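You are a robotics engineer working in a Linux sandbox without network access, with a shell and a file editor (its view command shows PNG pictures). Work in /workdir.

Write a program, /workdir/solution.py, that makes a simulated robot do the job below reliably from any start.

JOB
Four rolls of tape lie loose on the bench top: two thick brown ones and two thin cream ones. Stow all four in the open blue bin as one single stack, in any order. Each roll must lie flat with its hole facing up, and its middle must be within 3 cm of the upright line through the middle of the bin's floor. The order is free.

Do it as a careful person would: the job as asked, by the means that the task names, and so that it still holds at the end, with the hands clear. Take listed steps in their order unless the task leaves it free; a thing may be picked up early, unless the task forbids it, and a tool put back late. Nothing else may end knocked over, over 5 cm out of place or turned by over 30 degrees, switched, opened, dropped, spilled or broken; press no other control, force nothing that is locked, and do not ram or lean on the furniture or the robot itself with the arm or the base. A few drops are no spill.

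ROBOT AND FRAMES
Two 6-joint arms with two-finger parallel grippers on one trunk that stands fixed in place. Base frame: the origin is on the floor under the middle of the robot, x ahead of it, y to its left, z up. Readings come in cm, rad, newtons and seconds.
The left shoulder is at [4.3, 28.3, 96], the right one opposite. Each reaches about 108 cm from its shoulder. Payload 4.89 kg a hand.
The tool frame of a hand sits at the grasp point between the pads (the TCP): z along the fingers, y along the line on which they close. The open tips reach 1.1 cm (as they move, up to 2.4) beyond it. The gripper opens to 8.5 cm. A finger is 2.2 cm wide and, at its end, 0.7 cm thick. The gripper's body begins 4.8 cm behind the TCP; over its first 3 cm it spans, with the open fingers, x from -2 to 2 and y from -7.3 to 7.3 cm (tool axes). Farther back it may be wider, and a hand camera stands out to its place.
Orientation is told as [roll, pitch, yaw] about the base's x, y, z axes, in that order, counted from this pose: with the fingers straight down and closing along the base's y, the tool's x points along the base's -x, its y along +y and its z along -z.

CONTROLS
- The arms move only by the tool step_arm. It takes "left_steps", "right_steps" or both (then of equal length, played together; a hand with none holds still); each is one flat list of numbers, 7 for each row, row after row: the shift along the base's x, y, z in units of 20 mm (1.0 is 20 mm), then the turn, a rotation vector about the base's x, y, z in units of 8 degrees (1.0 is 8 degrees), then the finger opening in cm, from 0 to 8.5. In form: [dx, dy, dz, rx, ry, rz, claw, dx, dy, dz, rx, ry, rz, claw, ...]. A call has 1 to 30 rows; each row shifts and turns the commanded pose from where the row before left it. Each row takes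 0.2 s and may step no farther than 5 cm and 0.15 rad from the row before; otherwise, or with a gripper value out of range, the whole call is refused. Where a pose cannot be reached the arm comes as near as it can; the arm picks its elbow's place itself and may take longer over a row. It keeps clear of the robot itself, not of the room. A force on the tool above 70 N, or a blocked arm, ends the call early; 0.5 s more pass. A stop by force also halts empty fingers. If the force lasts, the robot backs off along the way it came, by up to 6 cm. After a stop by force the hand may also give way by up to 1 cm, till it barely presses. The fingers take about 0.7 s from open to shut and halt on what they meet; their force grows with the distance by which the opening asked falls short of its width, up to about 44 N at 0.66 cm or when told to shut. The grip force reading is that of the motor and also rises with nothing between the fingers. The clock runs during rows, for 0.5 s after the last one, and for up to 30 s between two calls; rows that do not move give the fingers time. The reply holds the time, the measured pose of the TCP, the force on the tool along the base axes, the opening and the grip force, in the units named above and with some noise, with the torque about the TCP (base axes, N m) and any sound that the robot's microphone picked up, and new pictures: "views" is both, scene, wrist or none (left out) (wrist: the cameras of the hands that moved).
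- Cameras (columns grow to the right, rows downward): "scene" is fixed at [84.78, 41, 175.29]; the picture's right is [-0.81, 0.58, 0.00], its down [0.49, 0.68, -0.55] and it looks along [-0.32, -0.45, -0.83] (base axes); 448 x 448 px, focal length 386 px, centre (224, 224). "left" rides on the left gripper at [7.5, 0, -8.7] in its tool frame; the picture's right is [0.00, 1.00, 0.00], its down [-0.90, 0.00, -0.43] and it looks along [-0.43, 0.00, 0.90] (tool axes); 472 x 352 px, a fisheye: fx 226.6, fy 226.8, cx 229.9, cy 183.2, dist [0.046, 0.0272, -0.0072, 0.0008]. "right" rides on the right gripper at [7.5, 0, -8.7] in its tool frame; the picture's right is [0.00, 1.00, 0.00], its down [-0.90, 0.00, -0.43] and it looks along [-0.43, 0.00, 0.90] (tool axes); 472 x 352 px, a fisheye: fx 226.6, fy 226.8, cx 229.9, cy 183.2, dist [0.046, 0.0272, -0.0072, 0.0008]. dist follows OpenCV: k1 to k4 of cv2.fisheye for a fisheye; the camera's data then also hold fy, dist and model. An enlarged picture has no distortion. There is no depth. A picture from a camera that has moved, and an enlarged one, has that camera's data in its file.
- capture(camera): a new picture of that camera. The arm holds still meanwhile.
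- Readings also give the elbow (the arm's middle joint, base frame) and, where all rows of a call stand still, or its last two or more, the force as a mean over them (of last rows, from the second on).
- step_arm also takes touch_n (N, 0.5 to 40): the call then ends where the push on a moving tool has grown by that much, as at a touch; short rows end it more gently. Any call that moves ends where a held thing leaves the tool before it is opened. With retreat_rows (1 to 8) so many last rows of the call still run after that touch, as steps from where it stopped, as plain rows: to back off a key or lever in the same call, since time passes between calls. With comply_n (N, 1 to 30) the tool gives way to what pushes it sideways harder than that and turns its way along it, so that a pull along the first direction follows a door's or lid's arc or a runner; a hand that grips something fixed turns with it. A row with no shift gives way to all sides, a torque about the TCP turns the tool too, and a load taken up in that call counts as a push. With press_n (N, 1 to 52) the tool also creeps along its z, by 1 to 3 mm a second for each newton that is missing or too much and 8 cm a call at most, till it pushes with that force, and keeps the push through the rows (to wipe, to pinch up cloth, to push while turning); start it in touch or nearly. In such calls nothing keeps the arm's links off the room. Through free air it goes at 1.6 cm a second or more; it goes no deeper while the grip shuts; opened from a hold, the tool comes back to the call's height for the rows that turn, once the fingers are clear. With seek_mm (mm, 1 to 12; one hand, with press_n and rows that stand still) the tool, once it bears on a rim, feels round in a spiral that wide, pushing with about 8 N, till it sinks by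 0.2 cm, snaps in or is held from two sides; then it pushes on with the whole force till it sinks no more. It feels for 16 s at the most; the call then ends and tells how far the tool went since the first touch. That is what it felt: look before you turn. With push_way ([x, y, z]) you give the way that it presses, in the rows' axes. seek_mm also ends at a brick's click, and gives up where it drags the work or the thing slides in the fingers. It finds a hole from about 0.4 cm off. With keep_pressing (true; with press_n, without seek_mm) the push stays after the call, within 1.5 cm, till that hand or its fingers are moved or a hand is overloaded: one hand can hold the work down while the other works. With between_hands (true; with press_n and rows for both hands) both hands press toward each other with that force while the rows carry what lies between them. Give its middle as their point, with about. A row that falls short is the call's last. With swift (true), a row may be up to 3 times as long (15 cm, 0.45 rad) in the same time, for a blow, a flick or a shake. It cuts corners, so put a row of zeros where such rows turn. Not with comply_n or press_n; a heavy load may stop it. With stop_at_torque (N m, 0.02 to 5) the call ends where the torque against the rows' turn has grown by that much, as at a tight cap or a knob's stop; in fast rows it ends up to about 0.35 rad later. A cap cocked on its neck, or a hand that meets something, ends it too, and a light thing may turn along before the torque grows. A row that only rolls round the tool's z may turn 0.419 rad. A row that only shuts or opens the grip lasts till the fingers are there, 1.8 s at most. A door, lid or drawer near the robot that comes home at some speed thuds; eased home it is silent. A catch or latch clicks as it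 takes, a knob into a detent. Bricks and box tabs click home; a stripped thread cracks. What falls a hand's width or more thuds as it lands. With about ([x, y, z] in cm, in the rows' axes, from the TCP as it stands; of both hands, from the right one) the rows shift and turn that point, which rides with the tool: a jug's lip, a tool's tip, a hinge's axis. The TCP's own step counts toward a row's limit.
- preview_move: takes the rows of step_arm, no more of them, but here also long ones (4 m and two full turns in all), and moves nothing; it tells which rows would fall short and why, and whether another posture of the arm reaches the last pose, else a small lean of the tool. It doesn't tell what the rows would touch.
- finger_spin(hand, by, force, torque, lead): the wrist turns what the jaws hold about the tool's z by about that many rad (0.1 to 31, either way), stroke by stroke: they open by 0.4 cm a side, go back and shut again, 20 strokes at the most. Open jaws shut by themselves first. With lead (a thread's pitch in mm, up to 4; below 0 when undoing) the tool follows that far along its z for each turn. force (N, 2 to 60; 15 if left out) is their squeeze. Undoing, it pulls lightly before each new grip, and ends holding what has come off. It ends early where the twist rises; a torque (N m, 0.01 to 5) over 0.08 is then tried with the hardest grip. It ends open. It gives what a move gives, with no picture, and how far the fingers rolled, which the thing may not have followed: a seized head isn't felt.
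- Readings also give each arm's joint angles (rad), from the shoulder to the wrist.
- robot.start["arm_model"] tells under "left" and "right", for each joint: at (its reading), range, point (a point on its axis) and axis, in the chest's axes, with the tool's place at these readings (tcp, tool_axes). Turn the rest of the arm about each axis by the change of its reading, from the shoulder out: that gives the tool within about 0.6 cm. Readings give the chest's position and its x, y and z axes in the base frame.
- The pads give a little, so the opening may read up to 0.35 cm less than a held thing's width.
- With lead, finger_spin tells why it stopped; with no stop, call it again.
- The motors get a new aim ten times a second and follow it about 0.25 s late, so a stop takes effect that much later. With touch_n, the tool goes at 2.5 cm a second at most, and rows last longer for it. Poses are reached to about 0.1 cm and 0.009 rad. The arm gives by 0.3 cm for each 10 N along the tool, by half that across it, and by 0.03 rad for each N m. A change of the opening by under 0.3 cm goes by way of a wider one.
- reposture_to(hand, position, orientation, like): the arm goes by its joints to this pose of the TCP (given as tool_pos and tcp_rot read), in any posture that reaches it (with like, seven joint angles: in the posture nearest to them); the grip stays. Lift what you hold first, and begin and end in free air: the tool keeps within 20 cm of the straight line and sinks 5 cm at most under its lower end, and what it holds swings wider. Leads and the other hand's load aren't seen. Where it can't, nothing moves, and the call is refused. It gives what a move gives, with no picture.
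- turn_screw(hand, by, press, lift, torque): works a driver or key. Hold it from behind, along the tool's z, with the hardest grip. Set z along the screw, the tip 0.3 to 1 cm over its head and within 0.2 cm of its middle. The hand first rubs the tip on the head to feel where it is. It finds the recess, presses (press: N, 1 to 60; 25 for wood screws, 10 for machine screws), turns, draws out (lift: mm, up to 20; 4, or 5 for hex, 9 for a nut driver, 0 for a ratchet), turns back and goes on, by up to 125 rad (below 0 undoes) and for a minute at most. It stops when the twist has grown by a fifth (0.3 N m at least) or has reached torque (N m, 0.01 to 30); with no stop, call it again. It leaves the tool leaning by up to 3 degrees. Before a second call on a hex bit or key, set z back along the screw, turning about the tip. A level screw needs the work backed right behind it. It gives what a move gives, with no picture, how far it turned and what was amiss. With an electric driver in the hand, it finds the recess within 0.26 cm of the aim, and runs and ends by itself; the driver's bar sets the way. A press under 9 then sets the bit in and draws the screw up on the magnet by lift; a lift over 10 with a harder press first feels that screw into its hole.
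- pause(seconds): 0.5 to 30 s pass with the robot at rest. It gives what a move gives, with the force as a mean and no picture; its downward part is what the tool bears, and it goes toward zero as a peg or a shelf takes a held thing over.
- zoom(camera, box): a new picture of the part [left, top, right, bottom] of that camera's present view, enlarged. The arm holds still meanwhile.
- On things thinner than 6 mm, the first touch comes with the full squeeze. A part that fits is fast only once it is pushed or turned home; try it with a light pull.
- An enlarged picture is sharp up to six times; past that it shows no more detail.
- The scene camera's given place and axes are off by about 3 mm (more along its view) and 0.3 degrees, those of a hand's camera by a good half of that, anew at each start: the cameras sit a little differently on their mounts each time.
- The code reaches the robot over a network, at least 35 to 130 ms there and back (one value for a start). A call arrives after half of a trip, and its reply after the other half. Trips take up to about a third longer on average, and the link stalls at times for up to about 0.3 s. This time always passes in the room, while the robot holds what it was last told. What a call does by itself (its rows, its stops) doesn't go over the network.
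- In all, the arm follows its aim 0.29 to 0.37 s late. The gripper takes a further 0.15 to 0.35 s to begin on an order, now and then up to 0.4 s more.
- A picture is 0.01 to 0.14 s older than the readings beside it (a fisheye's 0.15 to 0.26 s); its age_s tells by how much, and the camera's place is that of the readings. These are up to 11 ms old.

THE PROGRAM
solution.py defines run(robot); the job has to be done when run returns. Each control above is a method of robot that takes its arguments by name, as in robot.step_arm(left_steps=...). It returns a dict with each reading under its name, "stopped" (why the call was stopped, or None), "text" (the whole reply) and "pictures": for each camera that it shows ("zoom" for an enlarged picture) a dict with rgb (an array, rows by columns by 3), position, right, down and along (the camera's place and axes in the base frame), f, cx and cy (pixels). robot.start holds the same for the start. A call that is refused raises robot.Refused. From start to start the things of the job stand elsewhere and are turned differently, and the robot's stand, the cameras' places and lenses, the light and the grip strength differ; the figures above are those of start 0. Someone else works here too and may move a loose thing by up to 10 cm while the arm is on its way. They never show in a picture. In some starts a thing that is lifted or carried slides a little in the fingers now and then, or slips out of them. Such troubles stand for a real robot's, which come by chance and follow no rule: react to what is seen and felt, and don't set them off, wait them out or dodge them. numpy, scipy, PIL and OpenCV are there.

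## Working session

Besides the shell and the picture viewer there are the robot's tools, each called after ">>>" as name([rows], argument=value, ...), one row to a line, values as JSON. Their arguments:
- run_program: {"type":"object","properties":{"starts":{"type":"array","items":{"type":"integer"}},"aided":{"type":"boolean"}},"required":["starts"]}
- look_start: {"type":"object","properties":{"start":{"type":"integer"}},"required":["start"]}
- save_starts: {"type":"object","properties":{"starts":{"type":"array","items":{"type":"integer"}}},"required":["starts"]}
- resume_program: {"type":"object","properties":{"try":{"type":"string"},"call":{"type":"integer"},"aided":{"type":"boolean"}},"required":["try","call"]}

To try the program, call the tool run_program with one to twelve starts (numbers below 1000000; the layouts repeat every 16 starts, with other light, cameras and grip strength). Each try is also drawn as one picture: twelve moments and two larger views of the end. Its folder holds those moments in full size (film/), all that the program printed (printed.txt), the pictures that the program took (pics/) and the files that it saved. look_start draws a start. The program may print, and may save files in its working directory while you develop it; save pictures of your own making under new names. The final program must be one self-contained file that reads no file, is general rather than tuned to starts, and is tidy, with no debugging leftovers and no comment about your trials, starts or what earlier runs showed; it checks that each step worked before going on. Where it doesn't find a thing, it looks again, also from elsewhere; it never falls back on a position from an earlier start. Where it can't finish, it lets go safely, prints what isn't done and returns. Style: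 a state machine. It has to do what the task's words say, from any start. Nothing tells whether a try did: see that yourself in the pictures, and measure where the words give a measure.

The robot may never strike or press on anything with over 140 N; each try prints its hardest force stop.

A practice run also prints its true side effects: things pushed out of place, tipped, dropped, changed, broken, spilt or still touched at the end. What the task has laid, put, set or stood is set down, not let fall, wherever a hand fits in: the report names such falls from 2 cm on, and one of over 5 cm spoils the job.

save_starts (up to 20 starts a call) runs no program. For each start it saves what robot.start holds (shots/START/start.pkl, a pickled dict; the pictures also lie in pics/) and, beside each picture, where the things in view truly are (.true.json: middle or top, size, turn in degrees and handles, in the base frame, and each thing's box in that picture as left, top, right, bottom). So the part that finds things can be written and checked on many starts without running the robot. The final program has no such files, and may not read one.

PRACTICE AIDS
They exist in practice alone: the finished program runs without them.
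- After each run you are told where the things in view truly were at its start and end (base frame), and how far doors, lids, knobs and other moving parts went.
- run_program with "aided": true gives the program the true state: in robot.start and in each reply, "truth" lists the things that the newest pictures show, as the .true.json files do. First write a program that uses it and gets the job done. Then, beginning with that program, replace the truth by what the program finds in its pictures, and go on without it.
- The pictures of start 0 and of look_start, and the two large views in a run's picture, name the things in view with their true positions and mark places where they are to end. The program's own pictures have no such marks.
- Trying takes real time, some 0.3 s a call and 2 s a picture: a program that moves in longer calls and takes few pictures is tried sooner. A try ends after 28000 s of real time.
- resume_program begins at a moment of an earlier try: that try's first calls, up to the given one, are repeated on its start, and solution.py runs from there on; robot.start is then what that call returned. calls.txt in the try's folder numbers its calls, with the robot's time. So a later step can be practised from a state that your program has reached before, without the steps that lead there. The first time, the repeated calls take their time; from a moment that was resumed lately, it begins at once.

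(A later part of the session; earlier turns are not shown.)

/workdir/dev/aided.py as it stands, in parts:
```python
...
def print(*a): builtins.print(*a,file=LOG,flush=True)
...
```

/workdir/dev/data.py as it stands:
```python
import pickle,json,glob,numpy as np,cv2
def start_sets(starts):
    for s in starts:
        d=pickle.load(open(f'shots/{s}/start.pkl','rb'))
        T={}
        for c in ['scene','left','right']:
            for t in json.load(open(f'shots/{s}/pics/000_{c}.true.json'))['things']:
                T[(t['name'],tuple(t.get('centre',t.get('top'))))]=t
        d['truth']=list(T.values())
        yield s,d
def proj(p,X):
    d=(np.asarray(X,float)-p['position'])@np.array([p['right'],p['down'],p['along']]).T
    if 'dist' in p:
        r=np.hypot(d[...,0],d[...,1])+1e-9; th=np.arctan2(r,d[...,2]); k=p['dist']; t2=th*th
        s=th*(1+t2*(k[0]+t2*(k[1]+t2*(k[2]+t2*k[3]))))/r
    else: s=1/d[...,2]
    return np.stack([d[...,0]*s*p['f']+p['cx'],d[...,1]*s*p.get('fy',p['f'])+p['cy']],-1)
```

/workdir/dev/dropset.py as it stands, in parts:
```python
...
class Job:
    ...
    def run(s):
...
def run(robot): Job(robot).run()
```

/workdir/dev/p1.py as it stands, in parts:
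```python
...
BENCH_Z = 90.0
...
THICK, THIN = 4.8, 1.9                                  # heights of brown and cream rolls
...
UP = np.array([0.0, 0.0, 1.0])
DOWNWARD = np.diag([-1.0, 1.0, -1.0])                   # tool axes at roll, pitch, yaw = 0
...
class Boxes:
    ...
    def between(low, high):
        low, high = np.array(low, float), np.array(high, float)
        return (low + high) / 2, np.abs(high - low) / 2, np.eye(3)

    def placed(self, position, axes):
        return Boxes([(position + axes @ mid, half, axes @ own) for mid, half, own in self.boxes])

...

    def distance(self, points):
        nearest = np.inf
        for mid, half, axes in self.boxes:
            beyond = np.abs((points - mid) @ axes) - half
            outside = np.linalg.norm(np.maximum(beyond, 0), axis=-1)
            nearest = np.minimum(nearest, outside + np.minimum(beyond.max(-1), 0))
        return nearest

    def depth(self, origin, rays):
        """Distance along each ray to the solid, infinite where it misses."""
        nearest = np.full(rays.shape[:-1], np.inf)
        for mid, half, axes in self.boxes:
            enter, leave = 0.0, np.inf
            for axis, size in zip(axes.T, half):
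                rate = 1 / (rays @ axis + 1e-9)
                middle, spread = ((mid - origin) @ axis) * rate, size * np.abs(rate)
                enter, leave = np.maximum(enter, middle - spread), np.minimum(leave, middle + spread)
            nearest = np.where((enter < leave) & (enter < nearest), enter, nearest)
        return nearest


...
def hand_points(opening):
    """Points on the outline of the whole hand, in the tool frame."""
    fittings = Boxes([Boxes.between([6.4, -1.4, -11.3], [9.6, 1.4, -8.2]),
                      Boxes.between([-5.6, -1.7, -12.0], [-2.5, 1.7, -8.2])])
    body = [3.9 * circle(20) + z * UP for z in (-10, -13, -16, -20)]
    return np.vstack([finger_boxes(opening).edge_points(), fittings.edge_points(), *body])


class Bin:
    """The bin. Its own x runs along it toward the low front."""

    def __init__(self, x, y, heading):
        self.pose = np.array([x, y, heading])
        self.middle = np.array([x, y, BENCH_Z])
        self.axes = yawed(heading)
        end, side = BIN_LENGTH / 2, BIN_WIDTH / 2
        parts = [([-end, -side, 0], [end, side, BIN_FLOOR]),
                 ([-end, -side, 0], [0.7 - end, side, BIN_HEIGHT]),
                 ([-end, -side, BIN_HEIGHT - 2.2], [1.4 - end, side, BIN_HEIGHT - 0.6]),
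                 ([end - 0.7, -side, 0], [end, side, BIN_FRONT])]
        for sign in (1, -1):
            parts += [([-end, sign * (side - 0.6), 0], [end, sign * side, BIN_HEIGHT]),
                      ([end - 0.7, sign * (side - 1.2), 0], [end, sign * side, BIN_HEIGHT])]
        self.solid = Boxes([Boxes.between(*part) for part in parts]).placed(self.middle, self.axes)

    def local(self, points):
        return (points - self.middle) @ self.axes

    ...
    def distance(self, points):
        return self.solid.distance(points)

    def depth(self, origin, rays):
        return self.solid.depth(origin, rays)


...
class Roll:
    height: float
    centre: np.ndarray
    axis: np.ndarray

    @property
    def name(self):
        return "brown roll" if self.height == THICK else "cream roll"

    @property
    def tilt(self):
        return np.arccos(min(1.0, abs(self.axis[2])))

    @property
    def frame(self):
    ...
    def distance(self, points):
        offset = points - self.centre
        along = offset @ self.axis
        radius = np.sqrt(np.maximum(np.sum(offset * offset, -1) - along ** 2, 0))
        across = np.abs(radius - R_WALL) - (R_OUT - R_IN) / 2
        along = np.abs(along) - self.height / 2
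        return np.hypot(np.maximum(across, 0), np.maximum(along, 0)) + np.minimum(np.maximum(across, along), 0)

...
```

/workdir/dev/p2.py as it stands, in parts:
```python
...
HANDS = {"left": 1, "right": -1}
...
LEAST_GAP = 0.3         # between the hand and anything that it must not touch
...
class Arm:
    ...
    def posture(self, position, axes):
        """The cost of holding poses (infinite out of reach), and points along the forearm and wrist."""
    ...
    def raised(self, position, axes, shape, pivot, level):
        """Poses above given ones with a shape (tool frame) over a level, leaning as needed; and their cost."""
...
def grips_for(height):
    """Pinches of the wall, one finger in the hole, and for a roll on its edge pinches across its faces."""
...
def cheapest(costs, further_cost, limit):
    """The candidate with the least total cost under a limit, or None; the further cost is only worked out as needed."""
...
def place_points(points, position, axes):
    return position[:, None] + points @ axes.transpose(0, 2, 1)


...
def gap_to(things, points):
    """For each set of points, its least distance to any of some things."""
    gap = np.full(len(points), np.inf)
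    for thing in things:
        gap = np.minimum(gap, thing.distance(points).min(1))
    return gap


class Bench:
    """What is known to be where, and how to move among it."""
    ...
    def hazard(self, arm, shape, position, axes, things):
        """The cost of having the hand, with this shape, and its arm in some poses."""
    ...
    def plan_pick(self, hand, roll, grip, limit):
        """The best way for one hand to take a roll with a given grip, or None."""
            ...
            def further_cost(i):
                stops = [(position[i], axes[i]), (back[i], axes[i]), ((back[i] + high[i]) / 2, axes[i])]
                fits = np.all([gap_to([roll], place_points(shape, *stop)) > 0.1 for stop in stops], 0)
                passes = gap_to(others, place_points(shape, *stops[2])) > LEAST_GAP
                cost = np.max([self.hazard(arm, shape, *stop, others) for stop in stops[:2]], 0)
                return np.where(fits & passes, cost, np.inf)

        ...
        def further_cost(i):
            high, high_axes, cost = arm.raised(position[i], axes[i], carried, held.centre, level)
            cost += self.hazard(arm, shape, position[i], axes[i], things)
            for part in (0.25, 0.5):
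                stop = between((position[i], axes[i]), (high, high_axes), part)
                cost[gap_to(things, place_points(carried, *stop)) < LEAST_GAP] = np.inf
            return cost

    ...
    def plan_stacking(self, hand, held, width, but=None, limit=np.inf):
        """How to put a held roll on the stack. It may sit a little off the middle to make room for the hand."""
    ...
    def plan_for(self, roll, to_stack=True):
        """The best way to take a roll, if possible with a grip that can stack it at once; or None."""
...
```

```bash
cd /workdir/dev && cat p2.py; cat t5.py
```

```text
# ---------------------------------------------------------------- planning

HANDS = {"left": 1, "right": -1}
HEADROOM = 3.0          # between what is carried and the highest thing on the bench
LEAST_GAP = 0.3         # between the hand and anything that it must not touch
PINCH_RADIUS = 4.4      # where flat pads close on the curved wall
PINCH_WIDTH = 1.55
RELEASE = 1.4           # how much the fingers open to let go
NUDGE = 5.0             # how far a roll is dragged to free it


class Arm:
    """What one arm can reach. Poses are a TCP position and tool axes, one or many."""

    def __init__(self, start, hand):
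        model = start["arm_model"][hand]
        chest, origin = np.array(start["chest axes"]).T, np.array(start["chest position"])
        base, shoulder, _, elbow, first, second, third = np.array(model["point"]) @ chest.T + origin
        across = unit(chest @ model["axis"][1])
        self.base = np.append(base[:2], shoulder[2])
        self.upper, self.fore, self.wrist = (np.linalg.norm(np.cross(link, across))
                                             for link in (elbow - shoulder, first - elbow, third - second))
        self.offset = (third - base) @ across
        self.tool = np.linalg.norm(chest @ model["tcp"] + origin - third)

    def heading(self, position, axes):
        """The direction of the upright plane in which the arm bends."""
        x, y, _ = np.moveaxis(position - self.tool * axes[..., 2] - self.base, -1, 0)
        return np.arctan2(y, x) - np.arcsin(np.clip(self.offset / np.hypot(x, y), -1, 1))

    def posture(self, position, axes):
        """The cost of holding poses (infinite out of reach), and points along the forearm and wrist."""
        ahead, across, _ = np.moveaxis(yawed(self.heading(position, axes)), -1, 0)
        x, y, z = np.moveaxis(axes, -1, 0)
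        link = unit(np.cross(z, across))
        third = position - self.tool * z
        second = third - self.wrist * link
        first = second - self.offset * across
        span = np.linalg.norm(first - self.base, axis=-1)
        bend = np.arccos(np.clip((span ** 2 - self.upper ** 2 - self.fore ** 2) / (2 * self.upper * self.fore), -1, 1))
        spin = np.abs(np.arctan2(np.sum(y * link, -1), -np.sum(x * link, -1)))
        rise = np.arctan2(self.fore * np.sin(bend), self.upper + self.fore * np.cos(bend))
        elbow = self.base + self.upper * (turn(-across * rise[..., None]) @ unit(first - self.base)[..., None])[..., 0]
        links = np.stack([*np.linspace(elbow, first, 8), (first + second) / 2, second, third], -2)
        fine = (bend > 0.25) & (bend < 2.6) & (spin < 2.6) & (np.abs(np.sum(z * across, -1)) < 0.8)
        return np.where(fine, 0.25 * spin + 2 * np.maximum(0.6 - bend, 0), np.inf), links

    def outward(self, position, angle):
        """The turn that points the fingers away from the arm's base, which adds to its reach."""
        return turn(np.cross(unit((position - self.base) * [1, 1, 0]), UP) * np.asarray(angle)[..., None])

    def raised(self, position, axes, shape, pivot, level):
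        """Poses above given ones with a shape (tool frame) over a level, leaning as needed; and their cost."""
        centre = position + axes @ pivot
        high, high_axes, cost = position.copy(), axes.copy(), np.full(len(position), np.inf)
        for lean in np.radians(np.arange(0, 31, 5)):
            leaned = self.outward(position, lean) @ axes
            lifted = centre - leaned @ pivot
            lifted[:, 2] = np.maximum(level - (leaned[:, 2] @ shape.T).min(1), position[:, 2] + 5)
            take = np.isinf(cost) & np.isfinite(self.posture(lifted, leaned)[0])
            high[take], high_axes[take], cost[take] = lifted[take], leaned[take], 2 * lean
        return high, high_axes, cost

    def viewpoint(self, target, distance, least_lean=0):
        """A pose from which the hand's camera has a point in plain view, or None."""
        upright = yawed(self.heading(target, DOWNWARD)) @ DOWNWARD
        for lean in np.radians(np.arange(least_lean, 46, 5)):
            axes = self.outward(target, lean) @ upright
            position = target - axes @ (CAMERA_PLACE + distance * unit(np.array([-0.17, 0, 1])))
            if np.isfinite(self.posture(position, axes)[0]):
                return position, axes
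        return None


@dataclass
class Grip:
    """A way to hold a roll."""
    held: Roll          # the roll in the tool frame
    width: float        # the opening once the fingers have shut
    depth: float        # how far the fingertips reach over the roll
    cost: float


def grips_for(height):
    """Pinches of the wall, one finger in the hole, and for a roll on its edge pinches across its faces."""
    reach, grips = finger_reach(PINCH_WIDTH), []
    depths = (3.2, 2.6, 1.7) if height == THICK else (1.65, 1.2)
    for side in (1, -1):
        for depth in depths:
            for slant in np.radians([0, 10, -10, 20, -20, 30, -30, 40, -40, 55, -55]):
                axes = turn([0, -slant, 0]) @ DOWNWARD
                tip = [0.6 * depth * np.sin(slant), side * PINCH_RADIUS, height / 2 - depth + 1.1 * abs(np.sin(slant))]
                held = Roll(height, np.zeros(3), UP).relative(tip - reach * axes[:, 2], axes)
                grips.append(Grip(held, PINCH_WIDTH, depth, 4 * abs(slant) + 3 * (depths[0] / depth - 1)))
        for depth in (2.0, 1.2):
            held = Roll(height, (finger_reach(height) - depth + R_OUT) * UP, np.array([0.0, side, 0.0]))
            grips.append(Grip(held, height, depth, 3 * (2.0 / depth - 1)))
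    return sorted(grips, key=lambda grip: grip.cost)


@dataclass
class Pick:
    """How to take a roll: the hand comes from high by way of near to the pose, and lifts back to high."""
    hand: str
    roll: Roll
    grip: Grip
    opening: float
    pose: tuple
    near: tuple
    high: tuple
    cost: float
    direct: bool = False    # whether this grip can also put the roll on the stack


@dataclass
class Put:
    """How to set a held roll down: the hand goes from high to the pose, where the roll touches."""
    pose: tuple
    high: tuple
    roll: Roll
    cost: float


def combinations(*choices):
    return [grid.ravel() for grid in np.meshgrid(*choices)]


def cheapest(costs, further_cost, limit):
    """The candidate with the least total cost under a limit, or None; the further cost is only worked out as needed."""
    order, best = np.argsort(costs), None
    for start in range(0, len(order), 24):
        batch = order[start:start + 24]
        batch = batch[costs[batch] < limit]
        if len(batch) == 0:
            break
        totals = costs[batch] + further_cost(batch)
        if totals.min() < limit:
            best, limit = batch[totals.argmin()], totals.min()
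    return best, limit


def place_points(points, position, axes):
    return position[:, None] + points @ axes.transpose(0, 2, 1)


def crowding(gap):
    """The cost of passing something by a gap."""
    return np.where(gap < LEAST_GAP, np.inf, 2 * np.maximum(1.4 - gap, 0))


def gap_to(things, points):
    """For each set of points, its least distance to any of some things."""
    gap = np.full(len(points), np.inf)
    for thing in things:
        gap = np.minimum(gap, thing.distance(points).min(1))
    return gap


class Bench:
    """What is known to be where, and how to move among it."""

    def __init__(self, start):
        self.arms = {hand: Arm(start, hand) for hand in HANDS}
        self.bin, self.stack, self.loose = None, [], []
        ticks = [np.arange(a, b) for a, b in BENCH_AREA.T]
        self.cells = np.stack(np.meshgrid(*ticks, [BENCH_Z], indexing="ij"), -1)[:, :, 0]
        self.room = np.zeros(self.cells.shape[:2])

    def things(self, *but):
        rolls = [roll for roll in self.stack + self.loose if roll not in but]
        return rolls if self.bin is None else [self.bin] + rolls

    def missing(self):
        """The heights of the rolls whose places aren't known."""
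        heights = [THICK, THICK, THIN, THIN]
        for roll in self.stack + self.loose:
            heights.remove(roll.height)
        return heights

    def stack_level(self):
        return BENCH_Z + BIN_FLOOR + sum(roll.height for roll in self.stack)

    def clear_level(self, *but):
        return HEADROOM + max([BENCH_Z + BIN_HEIGHT] + [roll.top for roll in self.stack + self.loose if roll not in but])

    def set_bin(self, found):
        """Take a new place for the bin. If it has really moved, the stack has gone with it."""
        if self.bin is not None and np.abs(self.bin.local(found.middle)).max() > 1.0:
            self.stack = [roll.relative(self.bin.middle, self.bin.axes).moved(found.middle, found.axes)
                          for roll in self.stack]
        self.bin = found

    def fits_on_stack(self, roll):
        offsets = [np.linalg.norm((roll.centre - point)[:2])
                   for point in [self.bin.middle] + [below.centre for below in self.stack[-1:]]]
        return roll.tilt < FLAT and abs(roll.bottom - self.stack_level()) < 0.3 and max(offsets) < 2.2

    def adopt(self):
        """Count as stacked every loose roll that lies where the next one belongs."""
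        for roll in sorted(self.loose, key=lambda roll: roll.centre[2]):
            if self.fits_on_stack(roll):
                self.loose.remove(roll)
                self.stack.append(roll)

    def map_room(self, views):
        """For each cell of the bench, the distance to whatever else lies on it, or to its edge."""
        bare, seen_at_all = 0, False
        for view in views:
            view.expect(self.things())
            pixels, seen = view.sight(self.cells)
            bare, seen_at_all = np.maximum(bare, seen * sample(view.bare, pixels)), seen_at_all | seen
        taken = (seen_at_all & (bare < 0.4)).astype(np.uint8)
        taken = cv2.morphologyEx(taken, cv2.MORPH_OPEN, np.ones((2, 2), np.uint8))
        self.room = cv2.distanceTransform(1 - taken, cv2.DIST_L2, 5)

    def room_at(self, points):
        index = np.clip(np.rint(points[..., :2] - BENCH_AREA[0]).astype(int), 0, np.array(self.room.shape) - 1)
        return self.room[index[..., 0], index[..., 1]]

    def hazard(self, arm, shape, position, axes, things):
        """The cost of having the hand, with this shape, and its arm in some poses."""
        points = place_points(shape, position, axes)
        cost, links = arm.posture(position, axes)
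        gap = np.minimum(gap_to(things, points), gap_to(things, links) - 5.0)
        gap[(points[..., 2].min(1) < BENCH_Z + 0.15) | (links[..., 2].min(1) < BENCH_Z + 7)] = 0
        over_clutter = (points[..., 2] < BENCH_Z + 7) & (self.room_at(points) < 2)
        return cost + crowding(gap) + 4 * over_clutter.mean(1)

    def plan_pick(self, hand, roll, grip, limit):
        """The best way for one hand to take a roll with a given grip, or None."""
        arm, others = self.arms[hand], self.things(roll)
        for slack, extra in ((2.4, 0.0), (1.3, 1.5)):
            opening = grip.width + slack
            shape = hand_points(opening)
            clock, lean = combinations(np.radians(np.arange(0, 360, 15)), np.radians([0, 10, -10]))
            axes = roll.axes @ yawed(clock) @ grip.held.frame.T
            tip = finger_reach(grip.width) - grip.depth / 2
            pinch = roll.centre + axes @ (tip * UP - grip.held.centre)
            axes = turn(axes[:, :, 0] * lean[:, None]) @ axes
            position = pinch - tip * axes[:, :, 2]
            back = position - axes[:, :, 2] * (grip.depth + 2.2)
            slope = np.arccos(np.clip(-axes[:, 2, 2], -1, 1))
            carried = np.vstack([shape, grip.held.outline()])
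            high, high_axes, costs = arm.raised(back, axes, carried, np.zeros(3), self.clear_level(roll))
            costs += np.where(slope < np.radians(56), 1.5 * slope + 15 * np.abs(lean) + extra, np.inf)
            costs[np.isinf(arm.posture(position, axes)[0])] = np.inf

            def further_cost(i):
                stops = [(position[i], axes[i]), (back[i], axes[i]), ((back[i] + high[i]) / 2, axes[i])]
                fits = np.all([gap_to([roll], place_points(shape, *stop)) > 0.1 for stop in stops], 0)
                passes = gap_to(others, place_points(shape, *stops[2])) > LEAST_GAP
                cost = np.max([self.hazard(arm, shape, *stop, others) for stop in stops[:2]], 0)
                return np.where(fits & passes, cost, np.inf)

            i, cost = cheapest(costs, further_cost, limit)
            if i is not None:
                return Pick(hand, roll, grip, opening, (position[i], axes[i]), (back[i], axes[i]),
                            (high[i], high_axes[i]), cost)
        return None

    def plan_put(self, hand, held, width, spots, spot_costs, most_tilt, things, limit=np.inf):
        """The best way to set a held roll down with its underside at one of some spots, or None."""
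        arm, shape = self.arms[hand], hand_points(width + RELEASE)
        spot, yaw, lean, ease, face = combinations(np.arange(len(spots)), np.radians(np.arange(0, 360, 10)),
                                                   np.radians([0, 4, 8]), np.radians([0, 26, 34]), [1, -1])
        axes = yawed(yaw) @ turn(swing(np.outer(face, DOWNWARD @ held.axis), UP)) @ DOWNWARD
        axes = arm.outward(spots[spot], lean) @ turn(unit(swing(axes[:, :, 2], -UP)) * ease[:, None]) @ axes
        tilt = np.arccos(np.minimum(np.abs((axes @ held.axis)[:, 2]), 1))
        keep = (tilt < most_tilt) & (axes[:, 2, 2] < -0.4)
        spot, axes, tilt = spot[keep], axes[keep], tilt[keep]
        centre = spots[spot] + np.outer(R_OUT * np.sin(tilt) + held.height / 2 * np.cos(tilt), UP)
        position = centre - axes @ held.centre
        costs = np.where(np.isfinite(arm.posture(position, axes)[0]), spot_costs[spot] + 20 * tilt, np.inf)
        carried, level = np.vstack([shape, held.outline()]), self.clear_level()

        def further_cost(i):
            high, high_axes, cost = arm.raised(position[i], axes[i], carried, held.centre, level)
            cost += self.hazard(arm, shape, position[i], axes[i], things)
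            for part in (0.25, 0.5):
                stop = between((position[i], axes[i]), (high, high_axes), part)
                cost[gap_to(things, place_points(carried, *stop)) < LEAST_GAP] = np.inf
            return cost

        i, cost = cheapest(costs, further_cost, limit)
        if i is None:
            return None
        high, high_axes, _ = arm.raised(position[[i]], axes[[i]], carried, held.centre, level)
        return Put((position[i], axes[i]), (high[0], high_axes[0]), held.moved(position[i], axes[i]), cost)

    def plan_stacking(self, hand, held, width, but=None, limit=np.inf):
        """How to put a held roll on the stack. It may sit a little off the middle to make room for the hand."""
        below = self.bin.local(self.stack[-1].centre) if self.stack else np.zeros(3)
        along = np.clip(below[0] + np.array([0, 0.6, -0.6] if self.stack else [0, 0.8, -0.8, 1.5, -1.5]), -1.5, 1.5)
        spots = self.bin.middle + np.outer(along, self.bin.axes[:, 0]) + 0.5 * below[1] * self.bin.axes[:, 1]
        spots[:, 2] = self.stack_level()
        costs = 0.5 * np.abs(along) + (0.3 * np.abs(along - below[0]) if self.stack else 0)
        things = self.things(but, *self.stack)
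        return self.plan_put(hand, held, width, spots, costs, np.radians(9), things, limit)

    def plan_setting_aside(self, hand, held, width, position):
        """How to lay a held roll on free bench, where the arm that is nearer the bin can take it."""
        spots = self.cells[::3, ::3].reshape(-1, 3)
        nearer = min(self.arms.values(), key=lambda arm: np.linalg.norm(arm.base - self.bin.middle))
        free = np.minimum(self.room_at(spots), gap_to(self.things(), spots[:, None] + UP) - 1.5)
        costs = (0.02 * np.linalg.norm(spots - position, axis=1) + 0.5 * np.maximum(14 - free, 0)
                 + sum(0.3 * np.maximum(np.linalg.norm(spots - arm.base, axis=1) - 76, 0)
                       for arm in (nearer, self.arms[hand])))
        costs[(free < R_OUT + 1.5) | (spots[:, 0] < self.cells[self.room > 4][:, 0].min() + 10)] = np.inf
        best = np.argsort(costs)[:12]
        return self.plan_put(hand, held, width, spots[best], costs[best], np.radians(40), self.things())

    def plan_for(self, roll, to_stack=True):
        """The best way to take a roll, if possible with a grip that can stack it at once; or None."""
        best, detour = None, 12.0
        for grip in grips_for(roll.height):
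            for hand in HANDS:
                limit = (np.inf if best is None else best.cost) - grip.cost
                pick = self.plan_pick(hand, roll, grip, limit) if limit > 0 else None
                if pick is None:
                    continue
                put = None
                if to_stack and grip.width == PINCH_WIDTH:
                    put = self.plan_stacking(hand, grip.held, grip.width, roll, min(limit - pick.cost, detour))
                pick.direct = put is not None
                pick.cost += grip.cost + (put.cost if pick.direct else detour + 3 * (grip.width != PINCH_WIDTH))
                if best is None or pick.cost < best.cost:
                    best = pick
        return best

    def plan_nudge(self, roll):
        """How to drag a roll toward free room by a fingertip on its top: the hand, its start pose and the way."""
        way = unit((self.bin.middle - roll.centre) * [1, 1, 0]) * (1 if self.bin.covers(roll.centre) else -1)
        if roll.tilt > np.radians(45):
            level_axis = unit(roll.axis * [1, 1, 0])
            way = level_axis * np.copysign(1, level_axis @ way)
        face = roll.centre + (R_WALL * circle(24) + roll.height / 2 * UP) @ roll.axes.T
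        rim = roll.centre + R_OUT * circle(72) @ roll.axes.T
        points = rim if roll.tilt > np.radians(45) else face
        touch = points[np.argmax(points[:, 2] + 0.02 * points @ way)]
        axes = yawed(np.radians(np.arange(0, 360, 15))) @ DOWNWARD
        position = np.tile(touch + finger_reach(0) * UP, (len(axes), 1))
        options = []
        for hand, arm in self.arms.items():
            costs = np.max([self.hazard(arm, hand_points(0), position + shift, axes, [self.bin])
                            for shift in (0 * UP, NUDGE * way - UP, 8 * UP)], 0)
            options.append((costs.min(), hand, (position[0], axes[costs.argmin()]), way))
        cost, *plan = min(options, key=lambda option: option[0])
        return plan if np.isfinite(cost) else None


def between(start, end, part):
    """The poses part of the way from some poses to others."""
    whole = Rotation.from_matrix(end[1] @ np.swapaxes(start[1], -1, -2)).as_rotvec()
    return start[0] + part * (end[0] - start[0]), turn(part * whole) @ start[1]
import sys,pickle,time,json; sys.path.insert(0,'dev')
exec(open('dev/p1.py').read()+open('dev/p2.py').read())
from data import start_sets
BINS={3:(85,5.7,90),5:(86,-3.7,132),12:(78,4,90)}
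for s,d in start_sets(range(16)):
    B=Bench(d); B.room[:]=20
    if s==0:
        for h in HANDS:
            c,l=B.arms[h].posture(np.array(d[h+'_tool_pos']),DOWNWARD); print(c,np.round(l[[0,7,9,10]],1).tolist(),d[h+'_elbow'])
    bs=[t for t in d['truth'] if t['name'] in('parts bin','blue bin')]
    x,y,a=BINS[s] if not bs else (*bs[0].get('centre',bs[0].get('top'))[:2],bs[0]['yaw']); B.bin=Bin(x,y,np.radians(a-90))
    B.loose=[Roll(t['size'][2],np.array([*t['centre'][:2],90+t['size'][2]/2]),UP) for t in d['truth'] if 'tape' in t['name']]
    out=[]; t0=time.time()
    while B.loose:
        h=max(r.height for r in B.loose); P=[p for p in(B.plan_for(r) for r in B.loose if r.height==h) if p]
        if not P: out.append('NONE'); break
        p=min(P,key=lambda p:p.cost); B.loose.remove(p.roll); put=B.plan_stacking(p.hand,p.grip.held,p.grip.width)
        if put is None: out.append('INDIRECT'); break
        gap=B.bin.distance(put.pose[0]+hand_points(2.95)@put.pose[1].T).min()
        sl=lambda R:round(np.degrees(np.arccos(min(1,-R[2,2]))))
        out.append(f'{p.hand[0]} c{p.cost:.1f} d{p.grip.depth} s{sl(p.pose[1])}/{sl(p.high[1])}>{sl(put.high[1])}/{sl(put.pose[1])} t{np.degrees(put.roll.tilt):.0f} u{B.bin.local(put.roll.centre)[0]:.1f} g{gap:.1f} |')
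        B.stack.append(Roll(h,np.append(put.roll.centre[:2],B.stack_level()+h/2),UP))
    print(s,*out,f'{time.time()-t0:.1f}s')
```

```bash
kill -- -$(cat /tmp/bash_jobs.1000/ccee1acd7525/pid); cd /workdir; sed -n 342,362p dev/p1.py; cat dev/data.py; cat dev/aided.py; cat > dev/t6.py <<'E'
import sys,pickle,time,json; sys.path.insert(0,'dev')
exec(open('dev/p1.py').read()+open('dev/p2.py').read())
from data import start_sets
import cProfile,pstats
for s,d in start_sets([0]):
    B=Bench(d); B.room[:]=20
    for h in HANDS:
        c,l=B.arms[h].posture(np.array(d[h+'_tool_pos']),DOWNWARD); print(c,np.round(l[[0,7,9,10]],1).tolist(),d[h+'_elbow'])
    bs=[t for t in d['truth'] if t['name'] in('parts bin','blue bin')]
    x,y,a=(*bs[0].get('centre',bs[0].get('top'))[:2],bs[0]['yaw']); B.bin=Bin(x,y,np.radians(a-90))
    B.loose=[Roll(t['size'][2],np.array([*t['centre'][:2],90+t['size'][2]/2]),UP) for t in d['truth'] if 'tape' in t['name']]
    print(B.bin.pose,[r.centre for r in B.loose],len(hand_points(3.95)))
    r=max(B.loose,key=lambda r:r.height)
    for g in grips_for(THICK)[:2]:
      for h in HANDS:
        t0=time.time(); p=B.plan_pick(h,r,g,np.inf); t1=time.time(); u=B.plan_stacking(h,g.held,g.width,r,12); print(h,p and p.cost,u and u.cost,t1-t0,time.time()-t1,flush=True)
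E
timeout 120 python3 dev/t6.py
```

```text
            depth, explained = np.minimum(depth, own), explained + nearer * (suits - explained)
        self.free_depth = cv2.resize(depth.astype(np.float32), self.size, interpolation=cv2.INTER_NEAREST)
        self.gain = {name: self.suits[name] - explained for name in ("brown", "core", "cream")}

    def sight(self, points):
        """Where points show in the picture, and whether nothing known hides them."""
        pixels = self.project(points)
        free = sample(self.free_depth, pixels).reshape(points.shape[:-1])
        return pixels, np.linalg.norm(points - self.position, axis=-1) < free + 0.4

    def trust(self, point):
        return min(1.0, 30 / np.linalg.norm(point - self.position))


def optimise(score, start, spread, rounds=12, count=100):
    """Cross-entropy search for the best score near a start; returns the point and its score."""
    mean, cover = np.array(start, float), np.diag(np.square(spread))
    best, best_score = mean, -np.inf
    for _ in range(rounds):
        trials = RNG.multivariate_normal(mean, cover, count)
        trials[0] = best
import pickle,json,glob,numpy as np,cv2
def start_sets(starts):
    for s in starts:
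        d=pickle.load(open(f'shots/{s}/start.pkl','rb'))
        T={}
        for c in ['scene','left','right']:
            for t in json.load(open(f'shots/{s}/pics/000_{c}.true.json'))['things']:
                T[(t['name'],tuple(t.get('centre',t.get('top'))))]=t
        d['truth']=list(T.values())
        yield s,d
def proj(p,X):
    d=(np.asarray(X,float)-p['position'])@np.array([p['right'],p['down'],p['along']]).T
    if 'dist' in p:
        r=np.hypot(d[...,0],d[...,1])+1e-9; th=np.arctan2(r,d[...,2]); k=p['dist']; t2=th*th
        s=th*(1+t2*(k[0]+t2*(k[1]+t2*(k[2]+t2*k[3]))))/r
    else: s=1/d[...,2]
    return np.stack([d[...,0]*s*p['f']+p['cx'],d[...,1]*s*p.get('fy',p['f'])+p['cy']],-1)
import pickle,builtins
LOG=open('log.txt','a')
def print(*a): builtins.print(*a,file=LOG,flush=True)
import numpy as np
from scipy.spatial.transform import Rotation

BENCH_Z=90.0; R_OUT=5.2; R_IN=3.8; R_WALL=4.5
UP=np.array([0,0,1.]); R0=np.diag([-1.,1.,-1.]); TIP=2.4
def turn(v): return Rotation.from_rotvec(v).as_matrix()
def yaw_rot(a): return turn(np.multiply.outer(a,UP))
def wrap(a): return (a+np.pi)%(2*np.pi)-np.pi

class Arm:
    def __init__(s,start,h):
        m=start['arm_model'][h]; A=np.array(start['chest axes']).T; o=np.array(start['chest position'])
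        s.idx=[i for i,a in enumerate(m['axis']) if np.linalg.norm(a)>0.5]
        s.at=np.array(m['at'])[s.idx]; s.rng=np.array(m['range'])[s.idx]
        s.pt=np.array(m['point'])[s.idx]@A.T+o; s.ax=np.array(m['axis'])[s.idx]@A.T
        s.ax/=np.linalg.norm(s.ax,axis=1)[:,None]
        s.tcp=A@np.array(m['tcp'])+o; s.R=A@np.array(m['tool_axes']).T
    def fk(s,q):
        n=len(q); R=np.tile(np.eye(3),(n,1,1)); t=np.zeros((n,3)); P=[];W=[]
        for j,(p,a) in enumerate(zip(s.pt,s.ax)):
            P.append(R@p+t); W.append(R@a)
            R=R@turn(np.outer(q[:,j]-s.at[j],a)); t=P[-1]-R@p
        return R@s.tcp+t,R@s.R,np.stack(P,1),np.stack(W,1)
    def ik(s,p,R):
        q=np.tile(s.at,(len(p),1)); lo,hi=s.rng.T.copy(); lo[2]=0.25; lo[5]=-9; hi[5]=9
        for i in range(30):
            t,Rt,P,W=s.fk(q)
            e=np.hstack([p-t,30*Rotation.from_matrix(R@Rt.transpose(0,2,1)).as_rotvec()])
            J=np.concatenate([np.cross(W,t[:,None]-P),30*W],2)
            dq=np.linalg.solve(J@J.transpose(0,2,1)+np.eye(6),J@e[...,None])[...,0]
            q=np.clip(q+dq*np.minimum(1,0.5/(abs(dq).max(1,keepdims=True)+1e-9)),lo,hi)
        q[:,5]=wrap(q[:,5])
        return q,(np.linalg.norm(e,axis=1)<0.05)&(abs(q[:,5])<2.8)

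def box_points(lo,hi):
    g=[np.linspace(a,b,int((b-a)/0.9)+2) for a,b in zip(lo,hi)]
    P=np.stack(np.meshgrid(*g),-1).reshape(-1,3)
    return P[(np.isclose(P,lo)|np.isclose(P,hi)).sum(1)>=2]
def hand_points(w):
    parts=[box_points([6.4,-1.4,-11.3],[9.6,1.4,-8.2]),box_points([-5.6,-1.7,-12],[-2.5,1.7,-8.2]),box_points([-2,-4.2,-10],[2,4.2,-5])]
    for s in (1,-1):
        f=box_points([-1.1,w/2,-1.4],[1.1,w/2+1.3,TIP])
        k=np.vstack([np.linspace([x,w/2+2.3,-2.0],[x,6.2+.15*w,-6.3],9) for x in(-1.4,1.4)])
        parts+=[f*[1,s,1],k*[1,s,1]]
    a=np.linspace(0,2*np.pi,20)
    parts+=[np.c_[3.9*np.cos(a),3.9*np.sin(a),np.full(20,z)] for z in(-10,-13,-16,-20)]
    return np.vstack(parts)
# bin frame: u toward the low front
WALLS=np.array([[[-11.75,6.9,0],[11.75,7.5,12.5]],[[-11.75,-7.5,0],[11.75,-6.9,12.5]],[[-11.75,-7.5,0],[-10.3,7.5,12.5]],
  [[11.05,-7.5,0],[11.75,7.5,6.5]],[[11.05,5.8,0],[11.75,7.5,12.5]],[[11.05,-7.5,0],[11.75,-5.8,12.5]]])
def bin_gap(b,P):
    L=(P-[b[0],b[1],BENCH_Z])@yaw_rot(b[2])
    d=np.maximum(WALLS[:,0]-L[...,None,:],L[...,None,:]-WALLS[:,1])
    return (np.linalg.norm(np.maximum(d,0),axis=-1)+np.minimum(d.max(-1),0)).min((-1,-2))

def split(R):
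    z=R[:,2]; ax=np.cross(-UP,z); s=np.linalg.norm(ax)
    sw=ax/s*np.arctan2(s,-z[2]) if s>1e-9 else np.zeros(3)
    Y=turn(-sw)@R@R0
    return sw,np.arctan2(Y[1,0],Y[0,0])

class Job:
    def __init__(s,robot):
        s.r=robot; s.last=robot.start; s.arms={h:Arm(robot.start,h) for h in('left','right')}; s.n=0; s.known={}
    def pose(s,h): return np.array(s.last[h+'_tool_pos']),Rotation.from_euler('xyz',s.last[h+'_tcp_rot']).as_matrix()@R0
    def keep(s,tag,res):
        s.n+=1; pickle.dump(res,open(f'{s.n:03d}_{tag}.pkl','wb')); return res
    def move(s,h,p,R,w,step=4.0,tag='',still=0,**kw):
        p0,Ra=s.pose(h); (s0,y0),(s1,y1)=split(Ra),split(R)
        def az(p):
            d=p-s.arms[h].pt[0]; return np.arctan2(d[1],d[0])+(1 if h=='left' else -1)*np.arcsin(13.3/np.hypot(d[0],d[1]))
        y0=az(p0)+wrap(y0-az(p0)); y1=az(p)+wrap(y1-az(p))
        n=int(max(1,np.ceil(np.linalg.norm(p-p0)/step),np.ceil((abs(y1-y0)+np.linalg.norm(s1-s0))/0.14)))
        t=np.linspace(0,1,n+1)
        Rs=turn(s0+np.outer(t,s1-s0))@yaw_rot(y0+t*(y1-y0))@R0
        rv=Rotation.from_matrix(Rs[1:]@Rs[:-1].transpose(0,2,1)).as_rotvec()
        rows=np.c_[np.tile((p-p0)/n/2,(n,1)),rv/np.radians(8),np.full(n,w)]
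        rows=np.vstack([rows]+[[0]*6+[w]]*still)
        for i in range(0,len(rows),30):
            s.last=s.r.step_arm(**{h+'_steps':rows[i:i+30].ravel().tolist()},**kw)
            if s.last['stopped']: break
        L=s.last; e=s.pose(h)[0]-p
        print(f"{tag:7s}{h[0]} t{L['time']} err",np.round(e,2),'w',L[h+'_width'],L[h+'_finger_force'],'F',L[h+'_wrist_force'],L[h+'_wrist_torque'],L['stopped'] or '',[l for l in L['text'].split('\n') if 'sound' in l or 'heard' in l] or '')
        return L
    def truth(s):
        T=s.last.get('truth',[])
        for t in T:
            if t['name']=='parts bin': s.bin=np.array([*t['centre'][:2],np.radians(t['yaw']-90)])
            if t['name']=='blue bin': s.bin=np.array([*t['top'][:2],np.radians(t['yaw']-90)])
        return [t for t in T if 'tape' in t['name']]
    def near(s,c,hgt):
        T=[t for t in s.truth() if abs(t['size'][2]-hgt)<.1]
        if not T: return None
        return min(T,key=lambda t:np.linalg.norm(np.array(t['centre'])-c))
    def grip(s,tilt,side,hgt):
        """tool pose in the frame of the roll's top"""
        G=turn([0,-tilt,0])@R0; depth=min(hgt-0.35,2.6)
        tip=np.array([0,side*R_WALL,-depth+1.1*abs(np.sin(tilt))])
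        return tip-G[:,2]*(TIP-0.6*abs(np.sin(tilt))*0),G
    def options(s,h,top,g,G):
        a=np.radians(np.arange(-180,180,15)); Z=yaw_rot(a)
        p=top+Z@g; R=Z@G
        q,ok=s.arms[h].ik(p,R); hi=p.copy(); hi[:,2]=110
        ok&=s.arms[h].ik(hi,R)[1]
        gap=bin_gap(s.bin,p[:,None]+hand_points(3.4)@R.transpose(0,2,1))
        cost=np.where(ok&(gap>0.35),0.3*abs(q[:,5])+2*np.maximum(0,1.5-gap)+np.maximum(0,0.6-q[:,2])*2,np.inf)
        return cost,p,R,gap
    def plan(s,top,hgt,dest):
        best=(np.inf,)
        for h in ('left','right'):
            if (h=='left')!=(top[1]>s.bin[1]): continue
            for tilt in (0,10,-10,20,-20,30,-30,40):
                for side in(1,-1):
                    g,G=s.grip(np.radians(tilt),side,hgt)
                    c1,p1,R1,_=s.options(h,top,g,G); c2,_,_,gap=s.options(h,dest,g,G)
                    c=c1.min()+c2.min()+abs(tilt)*0.08
                    if c<best[0]: best=(c,h,tilt,side,g,G,p1[c1.argmin()],R1[c1.argmin()],gap[c2.argmin()])
        return best
    def park(s,h,**kw):
        sg=1 if h=='left' else -1
        s.move(h,np.array([62,30.*sg,128]),R0,8.5,tag='park',**kw)
    def run(s):
        for h in('left','right'):
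            s.park(h)
        s.last=s.keep('survey',s.r.step_arm(left_steps=[0]*6+[8.5],right_steps=[0]*6+[8.5],views='both'))
        rolls=sorted(s.truth(),key=lambda t:-t['size'][2]); print('bin',s.bin,[(t['centre']) for t in rolls])
        z=BENCH_Z+0.4
        for t in rolls:
            hgt=t['size'][2]; top=np.array(t['centre'])+UP*hgt/2; top[2]=BENCH_Z+hgt
            dest=np.array([*s.bin[:2],z+hgt])
            pl=s.plan(top,hgt,dest)
            if len(pl)==1: print('NO PLAN'); continue
            c,h,tilt,side,g,G,p,R,gap=pl; print('PLAN',t['centre'],h,'tilt',tilt,'side',side,'cost',round(c,2),'gap',round(gap,2))
            hi=p.copy(); hi[2]=109
            s.keep('above',s.move(h,hi,R,4.0,tag='above',views='wrist'))
            t2=s.near(np.array(t['centre']),hgt); d=np.array(t2['centre'])-t['centre']
            if np.linalg.norm(d)>0.3:
                print('MOVED',d); top=top+d; c,h,tilt,side,g,G,p,R,gap=s.plan(top,hgt,dest); hi=p.copy(); hi[2]=109; s.move(h,hi,R,4.0,tag='above')
            s.keep('pre',s.move(h,p+UP*4.5,R,4.0,tag='pre',views='wrist'))
            t3=s.near(np.array(t2['centre']),hgt); d=np.array(t3['centre'])-t2['centre']
            if np.linalg.norm(d)>0.3: print('MOVED LATE',d); p=p+d; hi=hi+d; s.move(h,p+UP*4.5,R,4.0,tag='pre')
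            s.move(h,p,R,4.0,step=0.5,tag='down',touch_n=5)
            s.move(h,*s.pose(h),0.0,tag='shut',still=2)
            def inhand(tag):
                P,Q=s.pose(h); t=s.near(P,hgt)
                if t: print('      in hand',tag,np.round(Q.T@(np.array(t['centre'])-P),2),'tilt',t['tilt'],t['centre'],t['foot_top_z'])
            hi=p.copy(); hi[2]+=14.5
            s.keep('lift',s.move(h,hi,R,0.0,step=2.5,tag='lift',still=2,views='wrist')); inhand('lift')
            s.truth(); dest=np.array([*s.bin[:2],z+hgt]); c2,p2,R2,gap=s.options(h,dest,g,G); p2,R2=p2[c2.argmin()],R2[c2.argmin()]
            hi2=p2.copy(); hi2[2]=hi[2]
            s.keep('over',s.move(h,hi2,R2,0.0,step=3,tag='carry',still=2,views='both')); inhand('over')
            b0=s.bin.copy(); s.truth()
            if abs(s.bin-b0).max()>0.2: print('BIN MOVED',s.bin-b0)
            s.keep('low',s.move(h,p2+UP*1.2,R2,0.0,step=0.5,tag='lower',touch_n=5,views='wrist')); inhand('low')
            s.move(h,p2-UP*0.8,R2,0.0,step=0.12,tag='touch',touch_n=3)
            s.move(h,*s.pose(h),3.2,tag='open',still=2)
            hi2[2]=max(hi2[2],z+hgt+9)
            s.keep('placed',s.move(h,hi2,R2,3.2,step=2.5,tag='up',views='wrist')); t=s.near(dest,hgt); print('      placed',t and (np.round(np.array(t['centre'])-dest+UP*hgt/2,2),t['tilt']))
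            z+=hgt
            s.park(h)
        s.keep('end',s.r.step_arm(left_steps=[0]*6+[8.5],right_steps=[0]*6+[8.5],views='both'))
def run(robot): Job(robot).run()
0.031265162973835164 [[0.4, 42.7, 138.1], [38.9, 37.9, 132.1], [37.2, 24.6, 132.1], [51.2, 22.8, 132.1]] [4.26, 41.55, 138.56]
0.0086915269007566 [[-3.8, -42.3, 137.3], [35.4, -41.0, 137.6], [34.9, -27.6, 137.6], [49.0, -27.1, 137.6]] [1.27, -41.54, 138.29]
[71.3        -4.1         0.66322512] [array([59.4, 22.8, 92.4]), array([ 60.4, -31.9,  92.4]), array([ 78.5 , -30.4 ,  90.95]), array([73.1 , 21.7 , 90.95])] 544
left 0.006537777286850398 4.405227538441814 0.04653120040893555 4.946839809417725
right 0.002844768495501385 3.138998634367889 0.03346133232116699 2.8907859325408936
left None None 0.00790262222290039 0.003663301467895508
right None None 0.005063295364379883 0.002527952194213867
```

```bash
cd /workdir; python3 - <<'EOF'
s=open('dev/p1.py').read()
a=s.index("    def distance(self, points):\n        nearest = np.inf\n        for mid"); b=s.index("    def depth(self, origin, rays):\n        \"\"\"Distance along")
s=s[:a]+'''    def distance(self, points):
        columns, nearest = np.ascontiguousarray(points.reshape(-1, 3).T), np.inf
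        for mid, half, axes in self.boxes:
            x, y, z = np.maximum(np.abs(axes.T @ columns - (mid @ axes)[:, None]) - half[:, None], 0)
            nearest = np.minimum(nearest, x * x + y * y + z * z)
        return np.sqrt(nearest).reshape(points.shape[:-1])

'''+s[b:]
s=s.replace('''        offset = points - self.centre
        along = offset @ self.axis
        radius = np.sqrt(np.maximum(np.sum(offset * offset, -1) - along ** 2, 0))
''','''        offset = points - self.centre
        along = offset @ self.axis
        radius = np.sqrt(np.maximum((offset * offset) @ np.ones(3) - along ** 2, 0))
''')
open('dev/p1.py','w').write(s)
s=open('dev/p2.py').read()
a=s.index("def cheapest("); b=s.index("def place_points")
s=s[:a]+'''def cheapest(costs, checks, limit):
    """The candidate with the least cost under a limit, or None. Checks add costs, for as few as need them."""
    order, best = np.argsort(costs), None
    for start in range(0, len(order), 32):
        batch = order[start:start + 32]
        totals = costs[batch]
        if totals[0] >= limit:
            break
        for check in checks:
            hopeful = totals < limit
            if hopeful.any():
                totals[hopeful] += check(batch[hopeful])
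        if totals.min() < limit:
            best, limit = batch[totals.argmin()], totals.min()
    return best, limit


'''+s[b:]
a=s.index("def gap_to("); b=s.index("class Bench:")
s=s[:a]+'''def gap_to(things, points):
    """For each set of points, its least distance to any of some things, as far as that is small."""
    gap, low, high = np.full(len(points), np.inf), points.min(0).min(0), points.max(0).max(0)
    for thing in things:
        if np.linalg.norm(np.clip(thing.centre, low, high) - thing.centre) < thing.radius + 7:
            gap = np.minimum(gap, thing.distance(points).min(1))
    return gap


'''+s[b:]
a=s.index("            def further_cost(i):\n                stops"); b=s.index("            if i is not None:\n                return Pick")
s=s[:a]+'''            def fits(i):
                stops = [place_points(shape, p[i], axes[i]) for p in (position, back, (back + high) / 2)]
                clear = np.all([gap_to([roll], stop) > 0.1 for stop in stops], 0)
                return np.where(clear & (gap_to(others, stops[2]) > LEAST_GAP), 0, np.inf)

            checks = [lambda i, p=p: self.hazard(arm, shape, p[i], axes[i], others) for p in (position, back)]
            i, cost = cheapest(costs, checks + [fits], limit)
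'''+s[b:]
a=s.index("        def further_cost(i):\n            high, high_axes, cost"); b=s.index("        if i is None:\n            return None\n        high")
s=s[:a]+'''        def way_down(i):
            high, high_axes, cost = arm.raised(position[i], axes[i], carried, held.centre, level)
            for part in (0.25, 0.5):
                stop = between((position[i], axes[i]), (high, high_axes), part)
                cost[gap_to(things, place_points(carried, *stop)) < LEAST_GAP] = np.inf
            return cost

        i, cost = cheapest(costs, [lambda i: self.hazard(arm, shape, position[i], axes[i], things), way_down], limit)
'''+s[b:]
s=s.replace('''            high[take], high_axes[take], cost[take] = lifted[take], leaned[take], 2 * lean
''','''            high[take], high_axes[take], cost[take] = lifted[take], leaned[take], 2 * lean
            if np.isfinite(cost).all():
                break
''')
open('dev/p2.py','w').write(s)
s=open('dev/p1.py').read()
s=s.replace('''    """The bin. Its own x runs along it toward the low front."""
''','''    """The bin. Its own x runs along it toward the low front."""
    radius = 19.0       # of a ball about its middle that holds it
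''').replace('''    height: float
    centre: np.ndarray
    axis: np.ndarray

''','''    height: float
    centre: np.ndarray
    axis: np.ndarray
    radius = 6.0        # of a ball about its centre that holds it

''')
s=s.replace("self.middle = np.array([x, y, BENCH_Z])","self.centre = np.array([x, y, BENCH_Z])").replace(".placed(self.middle, self.axes)",".placed(self.centre, self.axes)").replace("(points - self.middle) @ self.axes","(points - self.centre) @ self.axes").replace("found.middle","found.centre").replace("about its middle that","about its centre that").replace('"""The bin. Its own x runs along it toward the low front."""','"""The bin. Its centre is the middle of its underside, and its own x runs toward the low front."""')
open('dev/p1.py','w').write(s)
s=open('dev/p2.py').read()
s=s.replace("bin.middle","bin.centre").replace("found.middle","found.centre")
open('dev/p2.py','w').write(s)
EOF
grep -n "\.middle" dev/*.py | grep -v "self.middle" | head; sed -i 's/^for s,d in start_sets(\[0\]):/for s,d in start_sets([0]):/' dev/t6.py; cat >> dev/t6.py <<'E'
    cProfile.run('p=B.plan_for(r)','/tmp/prof'); pstats.Stats('/tmp/prof').sort_stats('cumtime').print_stats(18); print(p)
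E
timeout 300 python3 dev/t6.py
```

```text
dev/t4.py:11:    stack=[Roll(*t[:2],UP) for t in inb if t[2]<2 and np.linalg.norm(t[1][:2]-b.middle[:2])<1]
dev/t4.py:16:        t0=time.time(); rf=RollFitter(hh,V,[b]+stack+others); fit,s=rf.find_any(b.middle[:2]-22,b.middle[:2]+22)
dev/vis.py:23:        for x in ((v.project(b.middle+BinFitter([]).points@b.axes.T)+.5)*S-.5).astype(int):
0.031265162973835164 [[0.4, 42.7, 138.1], [38.9, 37.9, 132.1], [37.2, 24.6, 132.1], [51.2, 22.8, 132.1]] [4.26, 41.55, 138.56]
0.0086915269007566 [[-3.8, -42.3, 137.3], [35.4, -41.0, 137.6], [34.9, -27.6, 137.6], [49.0, -27.1, 137.6]] [1.27, -41.54, 138.29]
[71.3        -4.1         0.66322512] [array([59.4, 22.8, 92.4]), array([ 60.4, -31.9,  92.4]), array([ 78.5 , -30.4 ,  90.95]), array([73.1 , 21.7 , 90.95])] 544
left 0.013075554573700797 4.405227538441824 0.02432394027709961 0.3346405029296875
right 0.00568953699100277 3.138998634367889 0.018862485885620117 0.2501215934753418
left None None 0.01237940788269043 0.005649566650390625
right None None 0.007753610610961914 0.0034694671630859375
Tue Dec 22 19:56:46 2026    /tmp/prof

         318192 function calls in 1.776 seconds

   Ordered by: cumulative time
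   List reduced from 188 to 18 due to restriction <18>

   ncalls  tottime  percall  cumtime  percall filename:lineno(function)
        1    0.000    0.000    1.776    1.776 {built-in method builtins.exec}
        1    0.000    0.000    1.776    1.776 <string>:1(<module>)
        1    0.001    0.001    1.776    1.776 <string>:940(plan_for)
       40    0.009    0.000    1.577    0.039 <string>:754(cheapest)
       15    0.001    0.000    1.528    0.102 <string>:918(plan_stacking)
       15    0.017    0.001    1.527    0.102 <string>:890(plan_put)
      448    0.021    0.000    1.465    0.003 <string>:850(hazard)
      416    0.036    0.000    1.421    0.003 <string>:912(<lambda>)
      972    0.020    0.000    0.907    0.001 <string>:780(gap_to)
      910    0.001    0.000    0.757    0.001 <string>:165(distance)
      910    0.741    0.001    0.756    0.001 <string>:87(distance)
      676    0.064    0.000    0.280    0.000 <string>:655(posture)
       20    0.003    0.000    0.246    0.012 <string>:859(plan_pick)
      448    0.122    0.000    0.189    0.000 <string>:846(room_at)
      509    0.176    0.000    0.177    0.000 <string>:771(place_points)
       38    0.012    0.000    0.096    0.003 <string>:676(raised)
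    13392    0.090    0.000    0.090    0.000 {method 'reduce' of 'numpy.ufunc' objects}


Pick(hand='left', roll=Roll(height=4.8, centre=array([59.4, 22.8, 92.4]), axis=array([0., 0., 1.])), grip=Grip(held=Roll(height=4.8, centre=array([-0.22258985, -4.4       ,  1.7405252 ]), axis=array([ 0.17364818,  0.        , -0.98480775])), width=1.55, depth=3.2, cost=np.float64(0.6981317007977318)), opening=3.95, pose=(array([59.48303081, 27.2       , 94.15273503]), array([[-0.98480775,  0.        , -0.17364818],
       [ 0.        ,  1.        ,  0.        ],
       [ 0.17364818,  0.        , -0.98480775]])), near=(array([60.42073097, 27.2       , 99.4706969 ]), array([[-0.98480775,  0.        , -0.17364818],
       [ 0.        ,  1.        ,  0.        ],
       [ 0.17364818,  0.        , -0.98480775]])), high=(array([ 60.42073097,  27.2       , 109.65273503]), array([[-0.98480775,  0.        , -0.17364818],
       [ 0.        ,  1.        ,  0.        ],
       [ 0.17364818,  0.        , -0.98480775]])), cost=np.float64(1.3013306248512784), direct=True)
```

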